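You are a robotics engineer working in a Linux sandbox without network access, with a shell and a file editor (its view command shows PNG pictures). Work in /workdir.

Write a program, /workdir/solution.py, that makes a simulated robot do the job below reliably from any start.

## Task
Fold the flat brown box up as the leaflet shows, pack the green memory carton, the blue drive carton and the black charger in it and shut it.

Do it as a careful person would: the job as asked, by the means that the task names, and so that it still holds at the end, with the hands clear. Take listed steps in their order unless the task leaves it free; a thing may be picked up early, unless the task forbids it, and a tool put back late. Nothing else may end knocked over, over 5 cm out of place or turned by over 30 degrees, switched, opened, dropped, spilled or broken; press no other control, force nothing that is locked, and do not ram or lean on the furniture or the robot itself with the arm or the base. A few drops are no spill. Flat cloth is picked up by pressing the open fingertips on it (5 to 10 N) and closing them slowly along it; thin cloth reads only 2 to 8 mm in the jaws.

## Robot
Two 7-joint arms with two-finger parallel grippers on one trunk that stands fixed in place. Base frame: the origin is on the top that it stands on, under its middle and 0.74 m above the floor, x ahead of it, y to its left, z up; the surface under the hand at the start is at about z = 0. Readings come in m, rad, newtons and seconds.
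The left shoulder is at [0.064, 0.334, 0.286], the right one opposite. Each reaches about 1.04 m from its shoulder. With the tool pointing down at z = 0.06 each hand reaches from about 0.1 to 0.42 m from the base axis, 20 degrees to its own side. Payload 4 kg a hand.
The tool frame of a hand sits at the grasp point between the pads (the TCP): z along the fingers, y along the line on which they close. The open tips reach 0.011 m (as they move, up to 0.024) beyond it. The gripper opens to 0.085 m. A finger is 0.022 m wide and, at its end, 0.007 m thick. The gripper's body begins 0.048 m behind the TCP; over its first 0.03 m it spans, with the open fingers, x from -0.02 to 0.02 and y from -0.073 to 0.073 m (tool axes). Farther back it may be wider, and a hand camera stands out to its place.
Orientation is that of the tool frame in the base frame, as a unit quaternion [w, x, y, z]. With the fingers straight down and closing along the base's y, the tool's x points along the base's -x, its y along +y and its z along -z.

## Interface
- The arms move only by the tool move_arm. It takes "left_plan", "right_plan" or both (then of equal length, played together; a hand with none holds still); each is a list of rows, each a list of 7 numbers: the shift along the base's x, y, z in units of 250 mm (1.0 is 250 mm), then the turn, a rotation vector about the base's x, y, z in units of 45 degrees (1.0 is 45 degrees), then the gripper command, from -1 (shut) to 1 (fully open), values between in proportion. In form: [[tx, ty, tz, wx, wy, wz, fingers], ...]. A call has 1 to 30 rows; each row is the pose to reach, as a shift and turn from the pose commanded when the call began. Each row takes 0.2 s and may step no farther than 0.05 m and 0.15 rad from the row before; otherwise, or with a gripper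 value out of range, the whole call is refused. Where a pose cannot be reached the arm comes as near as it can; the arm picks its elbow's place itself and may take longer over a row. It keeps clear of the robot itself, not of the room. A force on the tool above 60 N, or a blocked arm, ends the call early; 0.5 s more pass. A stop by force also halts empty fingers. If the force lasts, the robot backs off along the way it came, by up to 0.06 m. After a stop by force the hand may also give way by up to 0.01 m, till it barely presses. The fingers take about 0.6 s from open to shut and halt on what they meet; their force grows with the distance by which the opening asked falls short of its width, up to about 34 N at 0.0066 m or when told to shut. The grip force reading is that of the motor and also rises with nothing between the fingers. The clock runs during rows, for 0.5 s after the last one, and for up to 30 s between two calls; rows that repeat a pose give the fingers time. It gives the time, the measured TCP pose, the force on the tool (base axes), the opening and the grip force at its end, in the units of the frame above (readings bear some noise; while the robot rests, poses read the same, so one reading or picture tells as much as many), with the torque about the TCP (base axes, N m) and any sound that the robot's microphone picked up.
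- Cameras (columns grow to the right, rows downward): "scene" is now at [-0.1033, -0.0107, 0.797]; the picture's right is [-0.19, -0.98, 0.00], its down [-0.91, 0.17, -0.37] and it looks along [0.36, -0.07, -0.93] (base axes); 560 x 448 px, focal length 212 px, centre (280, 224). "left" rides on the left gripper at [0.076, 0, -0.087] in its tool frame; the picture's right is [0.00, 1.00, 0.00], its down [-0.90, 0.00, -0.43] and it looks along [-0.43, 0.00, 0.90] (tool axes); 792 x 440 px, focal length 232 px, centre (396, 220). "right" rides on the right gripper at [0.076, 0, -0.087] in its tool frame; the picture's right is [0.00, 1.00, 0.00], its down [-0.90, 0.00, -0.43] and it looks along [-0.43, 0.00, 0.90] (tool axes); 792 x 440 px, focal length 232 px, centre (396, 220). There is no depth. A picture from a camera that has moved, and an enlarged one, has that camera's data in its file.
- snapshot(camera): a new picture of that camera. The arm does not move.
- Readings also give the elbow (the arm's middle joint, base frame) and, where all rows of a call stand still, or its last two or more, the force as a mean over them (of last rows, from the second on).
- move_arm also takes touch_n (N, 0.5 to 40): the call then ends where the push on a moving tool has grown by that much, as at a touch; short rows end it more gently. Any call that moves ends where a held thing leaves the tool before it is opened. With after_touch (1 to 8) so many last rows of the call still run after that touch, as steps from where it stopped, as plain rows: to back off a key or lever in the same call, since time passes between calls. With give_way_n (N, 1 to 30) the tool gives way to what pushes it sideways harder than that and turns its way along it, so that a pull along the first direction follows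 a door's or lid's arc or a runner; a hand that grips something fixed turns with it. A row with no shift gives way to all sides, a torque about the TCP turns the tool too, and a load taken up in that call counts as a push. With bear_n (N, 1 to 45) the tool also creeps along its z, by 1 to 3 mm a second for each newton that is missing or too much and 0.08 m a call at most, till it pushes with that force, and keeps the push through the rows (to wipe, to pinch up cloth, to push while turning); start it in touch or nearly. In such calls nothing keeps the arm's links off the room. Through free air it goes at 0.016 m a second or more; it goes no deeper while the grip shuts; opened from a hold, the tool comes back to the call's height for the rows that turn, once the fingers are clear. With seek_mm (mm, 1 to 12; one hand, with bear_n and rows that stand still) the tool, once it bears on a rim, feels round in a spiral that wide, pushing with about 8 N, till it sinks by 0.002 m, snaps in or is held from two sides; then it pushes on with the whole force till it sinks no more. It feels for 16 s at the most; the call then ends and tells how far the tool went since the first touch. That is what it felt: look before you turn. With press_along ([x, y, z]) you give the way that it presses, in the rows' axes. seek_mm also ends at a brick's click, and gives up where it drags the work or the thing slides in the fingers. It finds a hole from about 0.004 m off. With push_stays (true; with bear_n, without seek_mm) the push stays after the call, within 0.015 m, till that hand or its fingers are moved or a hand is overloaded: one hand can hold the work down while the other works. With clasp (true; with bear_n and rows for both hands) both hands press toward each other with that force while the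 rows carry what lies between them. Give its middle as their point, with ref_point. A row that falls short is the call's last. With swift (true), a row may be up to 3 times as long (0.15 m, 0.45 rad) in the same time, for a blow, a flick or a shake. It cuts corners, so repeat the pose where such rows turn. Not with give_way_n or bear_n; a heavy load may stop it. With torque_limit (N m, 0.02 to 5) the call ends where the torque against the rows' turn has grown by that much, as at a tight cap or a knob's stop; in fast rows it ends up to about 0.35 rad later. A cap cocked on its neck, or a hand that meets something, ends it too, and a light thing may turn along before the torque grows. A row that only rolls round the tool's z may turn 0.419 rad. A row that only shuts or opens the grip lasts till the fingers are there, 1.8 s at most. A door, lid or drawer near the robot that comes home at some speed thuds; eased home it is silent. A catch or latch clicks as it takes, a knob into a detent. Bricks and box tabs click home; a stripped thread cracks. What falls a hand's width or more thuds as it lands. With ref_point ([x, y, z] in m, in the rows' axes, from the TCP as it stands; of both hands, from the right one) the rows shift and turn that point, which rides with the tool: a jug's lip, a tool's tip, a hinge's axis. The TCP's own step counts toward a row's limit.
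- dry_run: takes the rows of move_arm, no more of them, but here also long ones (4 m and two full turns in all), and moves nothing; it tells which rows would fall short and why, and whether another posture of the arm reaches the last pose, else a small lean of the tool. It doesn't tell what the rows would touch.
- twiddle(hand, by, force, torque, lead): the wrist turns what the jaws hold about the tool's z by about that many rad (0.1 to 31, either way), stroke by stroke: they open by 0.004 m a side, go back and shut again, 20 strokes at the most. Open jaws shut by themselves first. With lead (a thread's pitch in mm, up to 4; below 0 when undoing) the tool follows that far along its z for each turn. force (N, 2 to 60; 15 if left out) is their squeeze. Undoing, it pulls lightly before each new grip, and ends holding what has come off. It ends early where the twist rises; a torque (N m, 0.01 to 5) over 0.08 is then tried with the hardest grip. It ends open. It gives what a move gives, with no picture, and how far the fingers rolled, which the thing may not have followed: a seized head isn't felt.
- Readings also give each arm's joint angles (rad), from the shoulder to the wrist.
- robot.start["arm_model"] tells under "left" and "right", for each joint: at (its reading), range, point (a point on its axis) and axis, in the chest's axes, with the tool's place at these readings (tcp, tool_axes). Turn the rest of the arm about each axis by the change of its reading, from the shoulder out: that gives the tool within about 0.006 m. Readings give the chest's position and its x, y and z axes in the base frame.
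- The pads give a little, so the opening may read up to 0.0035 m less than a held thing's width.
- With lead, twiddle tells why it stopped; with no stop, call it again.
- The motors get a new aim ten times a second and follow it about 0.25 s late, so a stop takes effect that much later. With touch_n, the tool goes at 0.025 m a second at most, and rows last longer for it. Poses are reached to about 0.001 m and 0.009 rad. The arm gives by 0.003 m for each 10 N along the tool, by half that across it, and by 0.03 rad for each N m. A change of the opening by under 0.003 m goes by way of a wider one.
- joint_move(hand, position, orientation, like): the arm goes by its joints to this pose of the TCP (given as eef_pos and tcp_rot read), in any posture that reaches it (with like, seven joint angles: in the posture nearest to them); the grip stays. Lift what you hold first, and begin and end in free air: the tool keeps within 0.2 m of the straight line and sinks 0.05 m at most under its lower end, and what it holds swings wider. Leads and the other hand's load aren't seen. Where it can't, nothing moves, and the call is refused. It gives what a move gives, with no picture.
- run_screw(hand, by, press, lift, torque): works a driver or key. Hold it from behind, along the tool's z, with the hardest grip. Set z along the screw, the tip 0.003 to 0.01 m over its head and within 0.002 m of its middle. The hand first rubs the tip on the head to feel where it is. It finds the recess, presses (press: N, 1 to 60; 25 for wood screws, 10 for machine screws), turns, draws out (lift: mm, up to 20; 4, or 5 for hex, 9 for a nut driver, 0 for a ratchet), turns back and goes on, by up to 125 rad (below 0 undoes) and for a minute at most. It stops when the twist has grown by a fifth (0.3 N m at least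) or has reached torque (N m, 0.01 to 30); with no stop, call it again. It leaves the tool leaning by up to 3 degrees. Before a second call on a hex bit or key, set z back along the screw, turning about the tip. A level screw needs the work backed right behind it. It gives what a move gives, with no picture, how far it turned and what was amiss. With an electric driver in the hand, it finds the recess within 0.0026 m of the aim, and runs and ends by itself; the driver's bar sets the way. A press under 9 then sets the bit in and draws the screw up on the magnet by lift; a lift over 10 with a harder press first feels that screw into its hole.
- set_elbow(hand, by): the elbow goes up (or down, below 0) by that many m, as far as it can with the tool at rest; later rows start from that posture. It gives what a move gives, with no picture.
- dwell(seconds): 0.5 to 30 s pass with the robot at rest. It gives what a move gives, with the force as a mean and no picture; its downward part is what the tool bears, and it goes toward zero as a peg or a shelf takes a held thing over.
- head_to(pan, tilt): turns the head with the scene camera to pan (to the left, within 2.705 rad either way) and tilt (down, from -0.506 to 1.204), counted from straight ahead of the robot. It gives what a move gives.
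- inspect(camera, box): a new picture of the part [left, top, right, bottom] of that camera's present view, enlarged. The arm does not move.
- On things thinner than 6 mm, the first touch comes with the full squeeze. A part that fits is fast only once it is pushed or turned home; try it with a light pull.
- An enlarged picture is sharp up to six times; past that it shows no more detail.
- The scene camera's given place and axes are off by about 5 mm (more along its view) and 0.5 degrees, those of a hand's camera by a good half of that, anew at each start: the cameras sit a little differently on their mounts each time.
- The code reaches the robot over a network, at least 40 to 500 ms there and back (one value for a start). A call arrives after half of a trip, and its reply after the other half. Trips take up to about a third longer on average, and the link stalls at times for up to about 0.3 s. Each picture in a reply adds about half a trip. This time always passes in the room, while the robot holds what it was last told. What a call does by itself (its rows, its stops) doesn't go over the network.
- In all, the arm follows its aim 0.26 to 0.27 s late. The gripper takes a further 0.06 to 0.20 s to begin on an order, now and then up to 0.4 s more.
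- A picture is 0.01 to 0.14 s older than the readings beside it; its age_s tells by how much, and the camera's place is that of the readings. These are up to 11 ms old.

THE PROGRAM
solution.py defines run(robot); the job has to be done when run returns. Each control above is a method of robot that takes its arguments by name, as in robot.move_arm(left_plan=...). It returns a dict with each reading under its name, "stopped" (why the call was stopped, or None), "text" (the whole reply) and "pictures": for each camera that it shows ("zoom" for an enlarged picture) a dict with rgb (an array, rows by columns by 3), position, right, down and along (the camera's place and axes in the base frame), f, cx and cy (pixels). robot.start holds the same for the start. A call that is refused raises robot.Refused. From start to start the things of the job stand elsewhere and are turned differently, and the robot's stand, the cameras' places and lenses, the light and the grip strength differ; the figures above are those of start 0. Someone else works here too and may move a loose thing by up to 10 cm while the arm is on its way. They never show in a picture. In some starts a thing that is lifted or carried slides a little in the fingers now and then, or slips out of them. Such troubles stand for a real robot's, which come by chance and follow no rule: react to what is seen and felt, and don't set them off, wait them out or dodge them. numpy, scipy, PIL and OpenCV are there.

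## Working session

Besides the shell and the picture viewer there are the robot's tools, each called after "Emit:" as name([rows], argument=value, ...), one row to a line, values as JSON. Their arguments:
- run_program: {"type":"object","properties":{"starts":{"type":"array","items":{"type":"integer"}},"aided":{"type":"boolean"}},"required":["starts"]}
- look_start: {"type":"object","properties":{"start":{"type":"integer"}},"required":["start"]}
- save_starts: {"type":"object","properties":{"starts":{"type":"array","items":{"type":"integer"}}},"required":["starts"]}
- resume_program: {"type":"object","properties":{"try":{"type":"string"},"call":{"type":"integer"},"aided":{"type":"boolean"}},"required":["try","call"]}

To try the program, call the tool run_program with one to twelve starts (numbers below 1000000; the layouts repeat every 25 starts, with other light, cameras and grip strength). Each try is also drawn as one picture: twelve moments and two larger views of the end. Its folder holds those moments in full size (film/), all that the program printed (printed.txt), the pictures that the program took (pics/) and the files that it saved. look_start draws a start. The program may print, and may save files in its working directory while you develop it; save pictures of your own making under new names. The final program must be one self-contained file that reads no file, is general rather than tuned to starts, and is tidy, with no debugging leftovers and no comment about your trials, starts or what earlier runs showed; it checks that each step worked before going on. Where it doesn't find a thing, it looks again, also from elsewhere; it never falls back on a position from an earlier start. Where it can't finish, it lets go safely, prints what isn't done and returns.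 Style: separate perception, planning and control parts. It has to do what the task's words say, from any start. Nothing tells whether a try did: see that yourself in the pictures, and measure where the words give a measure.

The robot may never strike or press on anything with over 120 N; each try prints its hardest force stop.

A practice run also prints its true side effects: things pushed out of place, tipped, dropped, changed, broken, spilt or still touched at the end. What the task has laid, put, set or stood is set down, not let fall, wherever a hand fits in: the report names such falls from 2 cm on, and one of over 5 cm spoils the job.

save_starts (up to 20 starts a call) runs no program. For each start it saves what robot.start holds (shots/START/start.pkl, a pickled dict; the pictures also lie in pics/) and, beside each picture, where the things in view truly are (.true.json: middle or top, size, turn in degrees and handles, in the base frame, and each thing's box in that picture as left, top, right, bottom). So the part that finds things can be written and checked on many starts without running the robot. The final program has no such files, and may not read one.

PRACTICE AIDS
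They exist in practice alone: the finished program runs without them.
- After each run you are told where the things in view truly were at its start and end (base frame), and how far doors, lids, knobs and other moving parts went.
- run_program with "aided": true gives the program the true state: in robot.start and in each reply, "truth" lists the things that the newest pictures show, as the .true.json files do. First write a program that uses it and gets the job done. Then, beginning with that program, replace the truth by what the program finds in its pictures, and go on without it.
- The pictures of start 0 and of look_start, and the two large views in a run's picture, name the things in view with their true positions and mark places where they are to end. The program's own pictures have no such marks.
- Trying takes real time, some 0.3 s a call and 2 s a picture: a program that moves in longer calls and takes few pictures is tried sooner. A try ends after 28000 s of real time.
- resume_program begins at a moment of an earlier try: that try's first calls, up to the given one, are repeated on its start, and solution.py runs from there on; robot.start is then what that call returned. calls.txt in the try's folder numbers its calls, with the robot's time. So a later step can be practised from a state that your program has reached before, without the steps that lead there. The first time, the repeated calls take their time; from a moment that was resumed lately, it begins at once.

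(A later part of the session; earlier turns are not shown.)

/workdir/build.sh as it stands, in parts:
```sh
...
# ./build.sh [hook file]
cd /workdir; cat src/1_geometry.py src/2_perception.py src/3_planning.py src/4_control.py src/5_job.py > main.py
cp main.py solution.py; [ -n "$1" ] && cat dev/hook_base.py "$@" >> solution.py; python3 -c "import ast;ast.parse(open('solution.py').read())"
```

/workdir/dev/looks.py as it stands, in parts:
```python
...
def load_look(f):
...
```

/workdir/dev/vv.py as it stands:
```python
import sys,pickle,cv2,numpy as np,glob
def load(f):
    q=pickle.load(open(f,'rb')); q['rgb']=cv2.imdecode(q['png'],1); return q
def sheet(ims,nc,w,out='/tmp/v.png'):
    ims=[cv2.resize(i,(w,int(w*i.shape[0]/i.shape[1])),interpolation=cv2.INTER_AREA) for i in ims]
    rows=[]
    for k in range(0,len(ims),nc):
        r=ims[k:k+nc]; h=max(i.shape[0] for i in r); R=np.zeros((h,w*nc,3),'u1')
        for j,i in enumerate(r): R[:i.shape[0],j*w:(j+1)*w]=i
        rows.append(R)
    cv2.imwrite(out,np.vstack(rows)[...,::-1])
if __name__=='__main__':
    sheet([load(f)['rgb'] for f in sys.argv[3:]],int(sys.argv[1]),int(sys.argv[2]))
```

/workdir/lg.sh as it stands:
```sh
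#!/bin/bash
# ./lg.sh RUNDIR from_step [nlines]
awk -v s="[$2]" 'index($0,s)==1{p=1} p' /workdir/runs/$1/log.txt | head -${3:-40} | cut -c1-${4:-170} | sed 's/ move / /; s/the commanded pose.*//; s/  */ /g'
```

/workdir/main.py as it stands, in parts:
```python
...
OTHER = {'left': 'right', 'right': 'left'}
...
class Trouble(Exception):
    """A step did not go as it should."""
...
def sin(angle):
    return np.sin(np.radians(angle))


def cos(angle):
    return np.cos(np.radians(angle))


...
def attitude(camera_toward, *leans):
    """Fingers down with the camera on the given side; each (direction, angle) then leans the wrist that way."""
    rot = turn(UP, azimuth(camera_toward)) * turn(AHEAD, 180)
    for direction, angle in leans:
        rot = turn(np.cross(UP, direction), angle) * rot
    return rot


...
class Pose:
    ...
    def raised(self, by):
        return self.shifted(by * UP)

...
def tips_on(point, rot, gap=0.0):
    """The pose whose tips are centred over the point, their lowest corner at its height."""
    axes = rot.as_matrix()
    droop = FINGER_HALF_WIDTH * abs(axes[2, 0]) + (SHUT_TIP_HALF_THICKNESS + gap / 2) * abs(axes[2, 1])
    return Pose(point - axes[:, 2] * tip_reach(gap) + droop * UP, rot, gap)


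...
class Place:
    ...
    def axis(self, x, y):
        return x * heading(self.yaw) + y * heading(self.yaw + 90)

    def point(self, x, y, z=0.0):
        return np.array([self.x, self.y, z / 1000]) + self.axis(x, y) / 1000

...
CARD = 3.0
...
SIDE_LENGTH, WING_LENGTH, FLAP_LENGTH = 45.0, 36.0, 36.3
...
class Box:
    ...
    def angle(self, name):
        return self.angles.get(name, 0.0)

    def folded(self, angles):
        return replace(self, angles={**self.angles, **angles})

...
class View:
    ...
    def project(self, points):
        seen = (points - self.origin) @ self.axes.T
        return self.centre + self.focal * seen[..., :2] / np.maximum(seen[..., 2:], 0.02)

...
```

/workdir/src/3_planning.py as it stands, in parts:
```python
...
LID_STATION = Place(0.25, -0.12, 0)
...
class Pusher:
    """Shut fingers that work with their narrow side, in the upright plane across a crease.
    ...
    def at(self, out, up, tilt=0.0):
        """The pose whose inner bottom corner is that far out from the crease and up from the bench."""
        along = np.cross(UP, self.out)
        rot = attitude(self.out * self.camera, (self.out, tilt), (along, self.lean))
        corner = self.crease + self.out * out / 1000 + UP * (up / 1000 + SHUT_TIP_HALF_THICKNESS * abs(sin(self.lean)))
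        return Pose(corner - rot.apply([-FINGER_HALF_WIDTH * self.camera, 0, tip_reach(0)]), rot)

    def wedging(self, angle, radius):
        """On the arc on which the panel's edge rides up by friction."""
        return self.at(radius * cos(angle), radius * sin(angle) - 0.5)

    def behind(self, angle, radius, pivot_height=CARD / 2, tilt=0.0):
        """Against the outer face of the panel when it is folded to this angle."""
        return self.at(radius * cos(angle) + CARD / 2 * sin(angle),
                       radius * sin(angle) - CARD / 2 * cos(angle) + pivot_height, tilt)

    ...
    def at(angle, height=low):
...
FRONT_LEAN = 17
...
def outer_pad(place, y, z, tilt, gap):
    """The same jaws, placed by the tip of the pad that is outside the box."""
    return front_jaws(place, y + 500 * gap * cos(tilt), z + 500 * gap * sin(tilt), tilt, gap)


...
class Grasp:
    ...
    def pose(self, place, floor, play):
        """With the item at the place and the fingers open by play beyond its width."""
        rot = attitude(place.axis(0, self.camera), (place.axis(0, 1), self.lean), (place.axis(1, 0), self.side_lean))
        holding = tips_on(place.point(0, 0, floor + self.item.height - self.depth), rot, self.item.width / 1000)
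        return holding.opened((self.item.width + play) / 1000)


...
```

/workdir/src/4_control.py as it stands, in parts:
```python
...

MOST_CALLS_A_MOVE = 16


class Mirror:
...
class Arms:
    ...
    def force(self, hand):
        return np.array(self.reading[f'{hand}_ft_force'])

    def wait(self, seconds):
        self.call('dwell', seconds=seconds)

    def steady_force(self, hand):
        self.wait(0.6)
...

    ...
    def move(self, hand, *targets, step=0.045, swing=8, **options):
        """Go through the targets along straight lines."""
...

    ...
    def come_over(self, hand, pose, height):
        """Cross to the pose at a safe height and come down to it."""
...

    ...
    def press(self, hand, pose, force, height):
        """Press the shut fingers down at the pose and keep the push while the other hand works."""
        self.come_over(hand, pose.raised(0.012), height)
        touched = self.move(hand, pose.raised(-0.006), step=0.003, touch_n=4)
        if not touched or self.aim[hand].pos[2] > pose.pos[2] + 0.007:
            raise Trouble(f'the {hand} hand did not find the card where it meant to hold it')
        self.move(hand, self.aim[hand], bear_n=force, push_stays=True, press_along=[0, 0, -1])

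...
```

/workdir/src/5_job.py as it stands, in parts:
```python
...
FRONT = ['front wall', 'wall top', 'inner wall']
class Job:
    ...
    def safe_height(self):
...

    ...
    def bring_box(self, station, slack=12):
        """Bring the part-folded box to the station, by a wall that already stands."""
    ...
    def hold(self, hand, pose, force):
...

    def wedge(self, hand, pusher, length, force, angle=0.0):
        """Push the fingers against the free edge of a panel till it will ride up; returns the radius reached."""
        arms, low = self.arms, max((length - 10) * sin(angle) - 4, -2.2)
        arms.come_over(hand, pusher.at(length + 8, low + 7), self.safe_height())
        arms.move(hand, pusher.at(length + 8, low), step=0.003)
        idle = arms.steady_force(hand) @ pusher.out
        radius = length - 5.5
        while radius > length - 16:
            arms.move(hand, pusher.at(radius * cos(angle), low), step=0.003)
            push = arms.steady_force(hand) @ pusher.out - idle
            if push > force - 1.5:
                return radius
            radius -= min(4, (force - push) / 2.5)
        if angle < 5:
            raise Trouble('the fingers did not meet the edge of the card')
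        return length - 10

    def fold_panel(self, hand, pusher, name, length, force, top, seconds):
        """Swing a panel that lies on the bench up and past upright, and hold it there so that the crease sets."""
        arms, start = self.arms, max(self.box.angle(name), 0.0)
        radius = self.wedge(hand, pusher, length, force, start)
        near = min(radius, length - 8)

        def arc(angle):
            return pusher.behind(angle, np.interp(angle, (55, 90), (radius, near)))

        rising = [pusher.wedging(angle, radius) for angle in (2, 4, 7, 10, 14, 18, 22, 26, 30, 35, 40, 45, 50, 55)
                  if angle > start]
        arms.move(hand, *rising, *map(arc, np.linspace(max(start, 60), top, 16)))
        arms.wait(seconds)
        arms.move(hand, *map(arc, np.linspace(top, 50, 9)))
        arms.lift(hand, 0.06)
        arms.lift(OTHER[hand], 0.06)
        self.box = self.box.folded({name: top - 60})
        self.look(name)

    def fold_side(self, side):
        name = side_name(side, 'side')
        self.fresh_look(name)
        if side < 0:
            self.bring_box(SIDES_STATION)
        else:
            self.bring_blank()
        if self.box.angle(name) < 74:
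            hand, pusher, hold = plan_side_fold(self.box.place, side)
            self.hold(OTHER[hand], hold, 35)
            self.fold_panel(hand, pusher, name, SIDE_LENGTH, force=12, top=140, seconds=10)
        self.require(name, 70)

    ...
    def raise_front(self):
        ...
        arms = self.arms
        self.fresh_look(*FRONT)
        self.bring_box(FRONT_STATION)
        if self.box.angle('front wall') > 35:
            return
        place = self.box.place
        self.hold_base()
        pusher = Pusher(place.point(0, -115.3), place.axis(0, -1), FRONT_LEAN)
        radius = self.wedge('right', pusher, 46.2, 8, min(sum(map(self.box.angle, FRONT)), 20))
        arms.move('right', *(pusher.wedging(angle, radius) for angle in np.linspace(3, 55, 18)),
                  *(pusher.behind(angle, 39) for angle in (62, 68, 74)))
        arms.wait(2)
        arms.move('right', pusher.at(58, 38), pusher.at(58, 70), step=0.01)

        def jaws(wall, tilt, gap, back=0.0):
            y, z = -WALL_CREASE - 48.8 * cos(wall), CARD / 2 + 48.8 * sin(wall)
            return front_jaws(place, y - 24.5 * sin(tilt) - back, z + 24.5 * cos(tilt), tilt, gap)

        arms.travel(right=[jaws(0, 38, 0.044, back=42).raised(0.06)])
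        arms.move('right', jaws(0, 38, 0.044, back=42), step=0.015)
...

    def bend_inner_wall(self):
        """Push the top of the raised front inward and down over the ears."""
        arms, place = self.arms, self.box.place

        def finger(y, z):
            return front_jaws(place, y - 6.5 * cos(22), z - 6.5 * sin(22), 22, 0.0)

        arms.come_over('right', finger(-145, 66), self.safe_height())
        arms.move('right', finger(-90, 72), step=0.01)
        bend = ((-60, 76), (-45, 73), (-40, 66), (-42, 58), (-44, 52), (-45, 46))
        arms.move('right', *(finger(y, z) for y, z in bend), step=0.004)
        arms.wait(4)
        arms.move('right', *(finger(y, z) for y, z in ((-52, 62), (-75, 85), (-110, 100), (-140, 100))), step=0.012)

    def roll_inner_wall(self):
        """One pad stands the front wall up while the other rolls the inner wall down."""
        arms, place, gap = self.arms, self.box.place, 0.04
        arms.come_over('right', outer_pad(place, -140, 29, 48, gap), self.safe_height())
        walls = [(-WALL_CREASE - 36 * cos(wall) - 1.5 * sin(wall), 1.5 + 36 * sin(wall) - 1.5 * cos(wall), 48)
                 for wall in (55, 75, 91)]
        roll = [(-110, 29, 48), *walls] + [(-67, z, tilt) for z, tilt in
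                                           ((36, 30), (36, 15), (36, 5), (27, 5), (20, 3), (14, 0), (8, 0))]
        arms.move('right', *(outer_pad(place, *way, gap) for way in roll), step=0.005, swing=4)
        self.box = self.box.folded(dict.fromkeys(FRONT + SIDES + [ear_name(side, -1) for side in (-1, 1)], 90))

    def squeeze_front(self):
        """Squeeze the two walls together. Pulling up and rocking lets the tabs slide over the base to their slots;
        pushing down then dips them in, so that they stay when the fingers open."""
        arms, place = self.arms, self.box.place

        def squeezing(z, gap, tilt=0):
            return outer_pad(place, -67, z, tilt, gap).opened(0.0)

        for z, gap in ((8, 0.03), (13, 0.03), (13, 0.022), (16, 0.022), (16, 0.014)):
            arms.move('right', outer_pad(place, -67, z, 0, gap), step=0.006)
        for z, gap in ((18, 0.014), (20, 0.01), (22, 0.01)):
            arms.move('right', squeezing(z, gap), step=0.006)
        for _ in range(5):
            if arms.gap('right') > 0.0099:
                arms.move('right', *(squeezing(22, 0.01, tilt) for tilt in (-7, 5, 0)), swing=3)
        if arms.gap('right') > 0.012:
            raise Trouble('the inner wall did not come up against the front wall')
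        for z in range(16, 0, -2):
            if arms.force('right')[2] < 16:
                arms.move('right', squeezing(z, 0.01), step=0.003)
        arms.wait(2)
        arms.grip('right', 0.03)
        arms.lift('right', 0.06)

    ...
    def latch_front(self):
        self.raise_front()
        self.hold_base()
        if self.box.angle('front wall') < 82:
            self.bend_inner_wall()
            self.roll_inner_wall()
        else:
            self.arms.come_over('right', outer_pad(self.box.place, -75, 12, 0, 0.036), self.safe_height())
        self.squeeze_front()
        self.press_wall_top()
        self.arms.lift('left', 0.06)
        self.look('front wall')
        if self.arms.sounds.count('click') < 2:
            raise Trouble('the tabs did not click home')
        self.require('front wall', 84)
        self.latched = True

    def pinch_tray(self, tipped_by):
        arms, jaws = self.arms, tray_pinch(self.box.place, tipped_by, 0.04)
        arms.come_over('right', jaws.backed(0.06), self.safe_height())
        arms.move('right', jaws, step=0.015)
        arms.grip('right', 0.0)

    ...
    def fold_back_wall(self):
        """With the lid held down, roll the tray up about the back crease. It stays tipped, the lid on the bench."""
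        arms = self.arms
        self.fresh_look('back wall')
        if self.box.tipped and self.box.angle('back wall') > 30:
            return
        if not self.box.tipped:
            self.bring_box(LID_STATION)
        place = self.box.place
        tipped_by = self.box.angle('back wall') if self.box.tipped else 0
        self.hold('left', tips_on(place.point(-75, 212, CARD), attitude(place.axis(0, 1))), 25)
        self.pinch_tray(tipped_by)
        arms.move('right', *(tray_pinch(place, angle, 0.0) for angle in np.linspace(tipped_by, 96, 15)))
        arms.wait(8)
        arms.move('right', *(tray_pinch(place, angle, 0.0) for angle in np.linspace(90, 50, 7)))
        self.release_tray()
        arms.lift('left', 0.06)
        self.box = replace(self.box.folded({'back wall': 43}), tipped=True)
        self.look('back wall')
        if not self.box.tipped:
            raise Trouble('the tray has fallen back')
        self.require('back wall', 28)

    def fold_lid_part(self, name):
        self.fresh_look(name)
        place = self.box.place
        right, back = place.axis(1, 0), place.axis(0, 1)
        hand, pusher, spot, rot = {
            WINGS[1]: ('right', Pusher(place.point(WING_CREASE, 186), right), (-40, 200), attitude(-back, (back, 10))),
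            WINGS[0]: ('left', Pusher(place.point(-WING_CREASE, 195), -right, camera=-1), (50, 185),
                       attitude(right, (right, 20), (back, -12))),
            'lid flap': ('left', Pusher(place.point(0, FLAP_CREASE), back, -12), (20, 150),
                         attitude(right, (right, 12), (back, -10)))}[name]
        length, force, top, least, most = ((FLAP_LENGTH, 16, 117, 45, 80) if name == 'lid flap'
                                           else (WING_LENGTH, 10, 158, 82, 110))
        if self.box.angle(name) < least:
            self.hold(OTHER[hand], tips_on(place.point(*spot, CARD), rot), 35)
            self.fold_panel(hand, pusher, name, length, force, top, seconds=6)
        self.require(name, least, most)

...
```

```bash
cd /workdir
python3 - <<'E'
import re
p='src/5_job.py'; s=open(p).read()
a=s.index('    def wedge('); b=s.index('    def fold_panel(')
s=s[:a]+'''    def wedge(self, hand, pusher, length, force, angle=0.0):
        """Push the fingers against the free edge of a panel; returns the radius at which they push with the force."""
        arms, low = self.arms, max((length - 10) * sin(angle) - 4, -2.2)
        arms.come_over(hand, pusher.at(length + 8, low + 7), self.safe_height())
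        arms.move(hand, pusher.at(length + 8, low), step=0.003)
        radius = length - 5.5
        while radius > length - 17:
            arms.move(hand, pusher.at(radius * cos(angle), low), step=0.003)
            load = arms.steady_force(hand)
            push = load @ pusher.out - 0.25 * max(load[2], 0)
            radius -= min(4, (force - push) / ARM_STIFFNESS)
            if push > 0.7 * force:
                return radius
        if angle < 5:
            raise Trouble('the fingers did not meet the edge of the card')
        return length - 10

'''+s[b:]
s=s.replace("SIDE_LENGTH, force=12, top=140","SIDE_LENGTH, force=15, top=140")
s=s.replace("((FLAP_LENGTH, 16, 117, 45, 80)","((FLAP_LENGTH, 15, 117, 45, 80)").replace("(WING_LENGTH, 10, 158, 82, 110))","(WING_LENGTH, 13, 158, 82, 110))")
s=s.replace('''        radius = self.wedge('right', pusher, 46.2, 8, min(sum(map(self.box.angle, FRONT)), 20))
        arms.move('right', *(pusher.wedging(angle, radius) for angle in np.linspace(3, 55, 18)),
                  *(pusher.behind(angle, 39) for angle in (62, 68, 74)))
''','''        radius = self.wedge('right', pusher, 46.2, 9.5, min(sum(map(self.box.angle, FRONT)), 20))
        arms.move('right', *(pusher.wedging(angle, radius + min(angle / 20, 1)) for angle in np.linspace(3, 55, 18)),
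                  *(pusher.behind(angle, 39) for angle in (62, 68, 74)))
''')
a=s.index('    def bend_inner_wall('); b=s.index('    def roll_inner_wall(')
s=s[:a]+'''    def crease_wall_top(self):
        """Stand the front wall up and press the wall top flat. Close to its crease, the push bends only that one."""
        arms, pusher = self.arms, Pusher(self.box.place.point(0, 0), self.box.place.axis(0, -1), FRONT_LEAN)
        arms.come_over('right', pusher.at(135, 46, 22), self.safe_height())
        arms.move('right', pusher.at(100, 48, 22), pusher.at(72, 56, 14), step=0.01)
        bend = ((62, 57, 10), (57, 54, 4), (54, 49, -2), (53, 44, -6), (53, 41.5, -6))
        arms.move('right', *(pusher.at(*way) for way in bend), step=0.003, swing=3)
        arms.wait(4)
        arms.move('right', pusher.at(60, 60), pusher.at(85, 80), pusher.at(120, 100), pusher.at(140, 100), step=0.012)

'''+s[b:]
s=s.replace("self.bend_inner_wall()","self.crease_wall_top()")
s=s.replace('''        for z, gap in ((8, 0.03), (13, 0.03), (13, 0.022), (16, 0.022), (16, 0.014)):
            arms.move('right', outer_pad(place, -67, z, 0, gap), step=0.006)
        for z, gap in ((18, 0.014), (20, 0.01), (22, 0.01)):
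''','''        for z, gap in ((8, 0.03), (13, 0.03), (13, 0.022), (16, 0.022)):
            arms.move('right', outer_pad(place, -67, z, 0, gap), step=0.006)
        if arms.gap('right') > 0.04:
            raise Trouble('the inner wall has slipped up between the fingers')
        arms.move('right', outer_pad(place, -67, 16, 0, 0.014), step=0.006)
        for z, gap in ((18, 0.014), (20, 0.01), (22, 0.01)):
''')
s=s.replace('''        if not self.box.tipped:
            self.bring_box(LID_STATION)
        place = self.box.place
        tipped_by = self.box.angle('back wall') if self.box.tipped else 0
        self.hold('left', tips_on(place.point(-75, 212, CARD), attitude(place.axis(0, 1))), 25)
''','''        if self.box.angle('back wall') < 10:
            self.bring_box(LID_STATION)
        place, tipped_by = self.box.place, self.box.angle('back wall')
        self.hold_lid('left', (-75, 212), attitude(place.axis(0, 1)), 25)
''')
s=s.replace("self.box = replace(self.box.folded({'back wall': 43}), tipped=True)","self.box = self.box.folded({'back wall': 43})")
s=s.replace("self.hold(OTHER[hand], tips_on(place.point(*spot, CARD), rot), 35)","self.hold_lid(OTHER[hand], spot, rot, 35)")
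s=s.replace('''    def pinch_tray(self''','''    def hold_lid(self, hand, spot, rot, force):
        """Press the lid to the bench; once the back wall is creased, that tips the tray up."""
        self.box = replace(self.box, tipped=True)
        self.hold(hand, tips_on(self.box.place.point(*spot, CARD), rot), force)

    def pinch_tray(self''')
open(p,'w').write(s)
p='src/4_control.py'; s=open(p).read()
s=s.replace("MOST_CALLS_A_MOVE = 16\n","MOST_CALLS_A_MOVE = 16\nARM_STIFFNESS = 2.5  # newtons for each millimetre that a push is aimed beyond the card\n")
s=s.replace("touched = self.move(hand, pose.raised(-0.006), step=0.003, touch_n=4)","touched = self.move(hand, pose.raised(-0.01), step=0.003, touch_n=4)")
open(p,'w').write(s)
E
for r in 110 111 113; do echo == $r; cat runs/063_start$r/printed.txt | cut -c1-200; ls runs/063_start$r/v | tail -32 | tr '\n' ' '; done
```

```text
== 110
fold the right lid wing: the right lid wing stands at 3 degrees
DROP black [ 52. 132. 203.] -> [ 56. 131.  15.] -143.0 0 #424
pack the black charger: forced
pack the black charger: no way to reach the black charger
pack the black charger: no free place for the black charger
pack the black charger: no free place for the black charger
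FAILED at 18
0386.look 0386.pkl 0389.pkl 0398.pkl 0399.pkl 0400.look 0400.pkl 0403.pkl 0412.pkl 0413.pkl 0414.look 0414.pkl 0417.pkl 0424.pkl 0426.pkl 0427.pkl 0428.look 0428.pkl 0430.pkl 0441.pkl 0442.pkl 0443.look 0443.pkl 0445.pkl 0454.pkl 0455.pkl 0456.look 0456.pkl 0457.pkl 0458.pkl 0459.look 0459.pkl == 111
fold the right lid wing: the right lid wing stands at 14 degrees
DROP green [   1. -101.   95.] -> [  -1. -109.   32.] 31.0 36 #417
pack the green memory carton: forced
pack the green memory carton: the green memory carton is not where it was
pack the green memory carton: the green memory carton is not where it was
pack the green memory carton: the green memory carton is not where it was
FAILED at 16
0359.pkl 0371.pkl 0372.pkl 0373.look 0373.pkl 0378.pkl 0379.pkl 0393.pkl 0394.pkl 0395.look 0395.pkl 0405.pkl 0406.pkl 0407.look 0407.pkl 0410.pkl 0417.pkl 0421.pkl 0422.pkl 0423.look 0423.pkl 0425.pkl 0429.pkl 0430.pkl 0431.look 0431.pkl 0433.pkl 0437.pkl 0438.pkl 0439.look 0439.pkl 0441.pkl == 113
pack the green memory carton: the fingers came down on something by the green memory carton
DROP green [-50.  -8.  96.] -> [-46. -14.  12.] 1.0 0 #384
pack the green memory carton: forced
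DROP blue  [  8. -49.  95.] -> [ 11. -42.  43.] 173.0 44 #413
pack the blue drive carton: forced
pack the blue drive carton: the blue drive carton is not where it was
pack the blue drive carton: the blue drive carton is not where it was
pack the blue drive carton: the blue drive carton is not where it was
FAILED at 17
0373.pkl 0374.pkl 0375.look 0375.pkl 0377.pkl 0384.pkl 0388.pkl 0389.pkl 0390.look 0390.pkl 0392.pkl 0401.pkl 0402.pkl 0403.look 0403.pkl 0406.pkl 0413.pkl 0417.pkl 0418.pkl 0419.look 0419.pkl 0421.pkl 0425.pkl 0426.pkl 0427.look 0427.pkl 0429.pkl 0433.pkl 0434.pkl 0435.look 0435.pkl 0437.pkl 
```

```bash
cd /workdir && python3 dev/vv.py 4 460 runs/063_start111/v/{0421,0422,0423,0425}.pkl runs/063_start113/v/{0417,0418,0419,0421}.pkl runs/063_start110/v/{0426,0427,0428,0430}.pkl runs/063_start110/v/{0441,0442,0443,0454}.pkl; ./lg.sh 063_start110 18 60 250 | sed -E 's/stopped in row.*\|/STOP |/' | cut -c1-130 | tail -n +6 | head -34
```

```text
421 drop:1986 l[308,11,201] F[0,0,-2] g41.9 | [0.253, -0.12] 0.0 
422 drop:1986 l[308,11,202] F[0,0,0] g54.4 | [0.253, -0.116] 0.0 bw=18
423 dwel drop:1986 l[308,11,201] F[0,0,0] g54.4 r[359,-270,213] F[0,0,1] g0.0 | [0.253, -0.116] 0.0 
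425 let_go:1445 l[358,271,212] F[-1,0,0] g0.0 | [0.253, -0.116] 0.0 
 #428 look (254,-120,-0.3) bw 18/18 l 0/-0 tilt 18
429 take:1482 l[311,6,86] F[0,0,0] g77.9 | [0.253, -0.116] 0.0 
431 take:1489 l[308,12,58] F[-1,0,-1] g64.2 | [0.253, -0.116] 0.0 
432 take:1490 l[308,12,27] F[-1,0,0] g64.2 | [0.253, -0.116] 0.0 
433 take:1492 l[308,12,28] F[0,0,1] g42.2 | [0.253, -0.116] 0.0 
434 set_down:1499 l[299,307,68] F[0,-1,-3] g42.2 | [0.313, 0.107] 17.0 bw=16 l=-2 rlw=84
435 set_down:1503 l[299,309,28] F[0,0,-1] g42.2 STOP | [0.312, 0.108] 17.0 bw=12
436 set_down:1506 l[299,309,28] F[-1,1,0] g51.6 | [0.312, 0.108] 17.0 
437 set_down:1507 l[298,309,90] F[-1,0,0] g51.6 | [0.312, 0.108] 17.0 
438 let_go:1439 l[298,309,90] F[0,0,0] g67.7 | [0.312, 0.108] 17.0 
439 let_go:1440 l[299,309,139] F[0,0,0] g67.7 | [0.312, 0.108] 17.0 
440 let_go:1445 l[360,271,210] F[0,-1,0] g0.1 | [0.312, 0.108] 17.0 
 #443 look (313,106,16.5) bw 11/12 l 1/-2 tilt 11
444 take:1482 l[304,305,89] F[0,1,0] g78.2 | [0.312, 0.108] 17.0 
446 take:1489 l[297,306,62] F[0,0,0] g63.9 | [0.312, 0.108] 17.0 
447 take:1490 l[298,306,31] F[0,0,0] g63.9 | [0.312, 0.108] 17.0 
448 take:1492 l[298,306,31] F[0,0,0] g43.9 | [0.312, 0.108] 17.0 
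449 set_down:1499 l[300,448,67] F[0,0,-2] g43.9 | [0.336, 0.257] 25.0 bw=15 lf=62 rlw=79
450 set_down:1503 l[301,448,33] F[-1,0,0] g42.4 STOP | [0.336, 0.258] 25.0 bw=10
451 set_down:1506 l[301,448,33] F[-1,-1,0] g51.0 | [0.336, 0.258] 25.0 
452 set_down:1507 l[300,448,94] F[0,1,1] g51.0 | [0.336, 0.258] 25.0 
453 look:1367 l[360,271,210] F[-1,0,1] g0.0 | [0.336, 0.258] 25.0 
 #456 look (336,255,24.6) lbe 76/87 tilt 7
 #459 look (336,255,24.6) bw 7/8 l 1/-1 lbe 76/87 tilt 7
```

View /tmp/v.png

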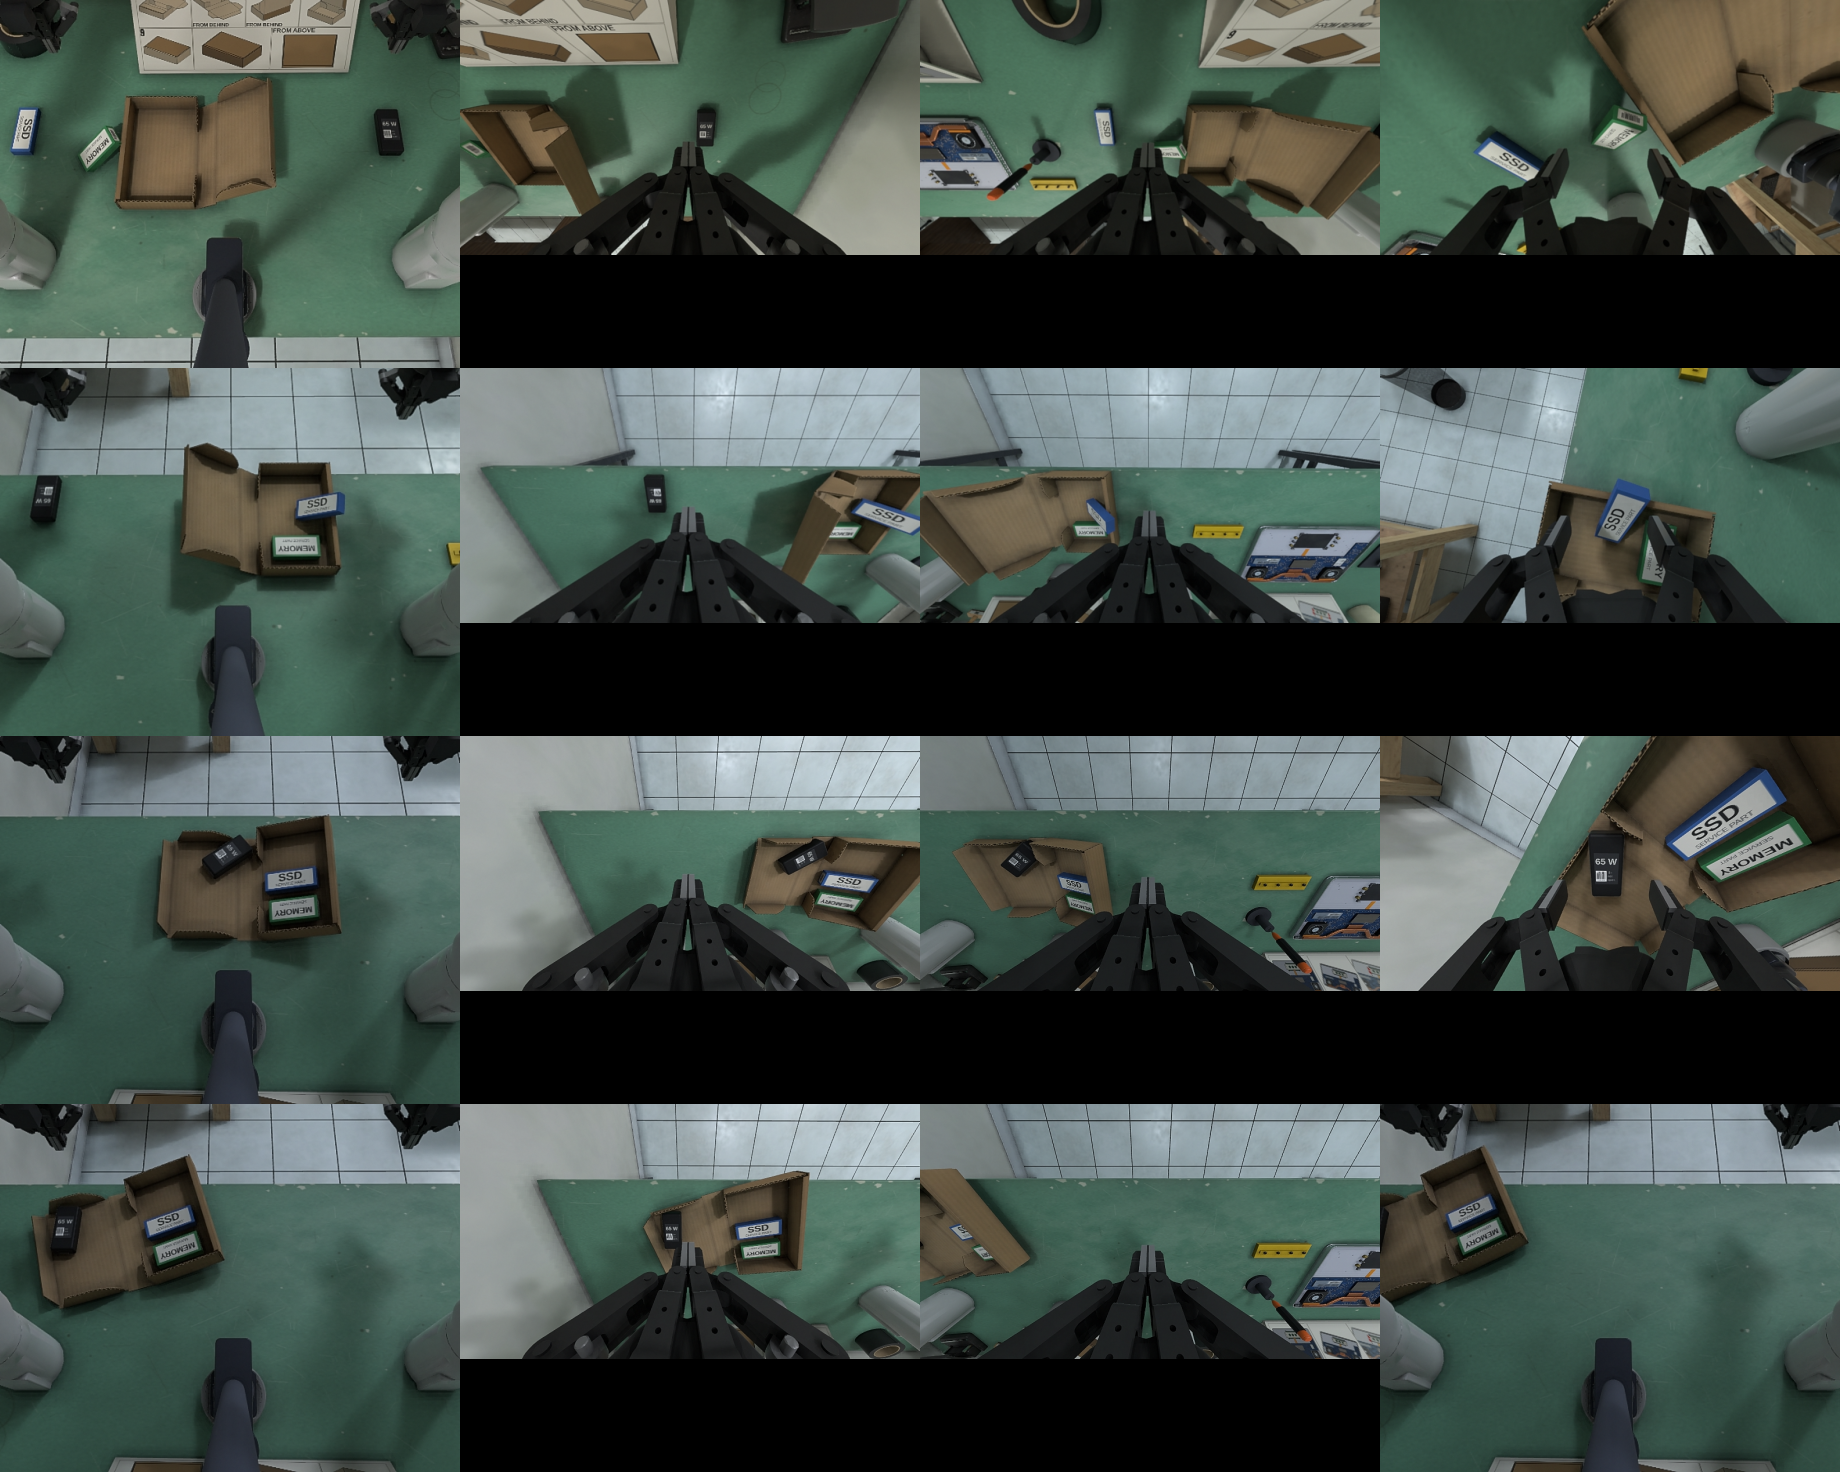

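```bash
cd /workdir && cat > /tmp/e.py <<'E'
import sys; sys.path.insert(0,'/workdir/dev')
from looks import *
ims=[]
for f in ('runs/063_start111/v/0423.look','runs/063_start113/v/0419.look','runs/063_start110/v/0428.look'):
    V,P,b,free,tb,T,st=load_look(f)
    for v,p in zip(V,P):
        c=v.colours; im=(255*(p['rgb']/255)**.7).astype('u1')//2
        im[(c.redness<-0.2)&(c.blueness<0.2)&(c.level>0.1)]=(0,255,0); im[(c.blueness>0.36)&(c.level>0.1)&(c.redness<0.2)]=(0,100,255)
        im[((c.redness>0.14)&(c.blueness>0.06)&(c.level<0.6))]=(255,0,255)
        u=v.project(b.place.point(0,0)); x,y=int(np.clip(u[0]-170,0,im.shape[1]-340)),int(np.clip(u[1]-110,0,im.shape[0]-220))
        ims.append(im[y:y+220,x:x+340])
vv.sheet(ims,3,480)
E
python3 /tmp/e.py
```

```text
(no output)
```

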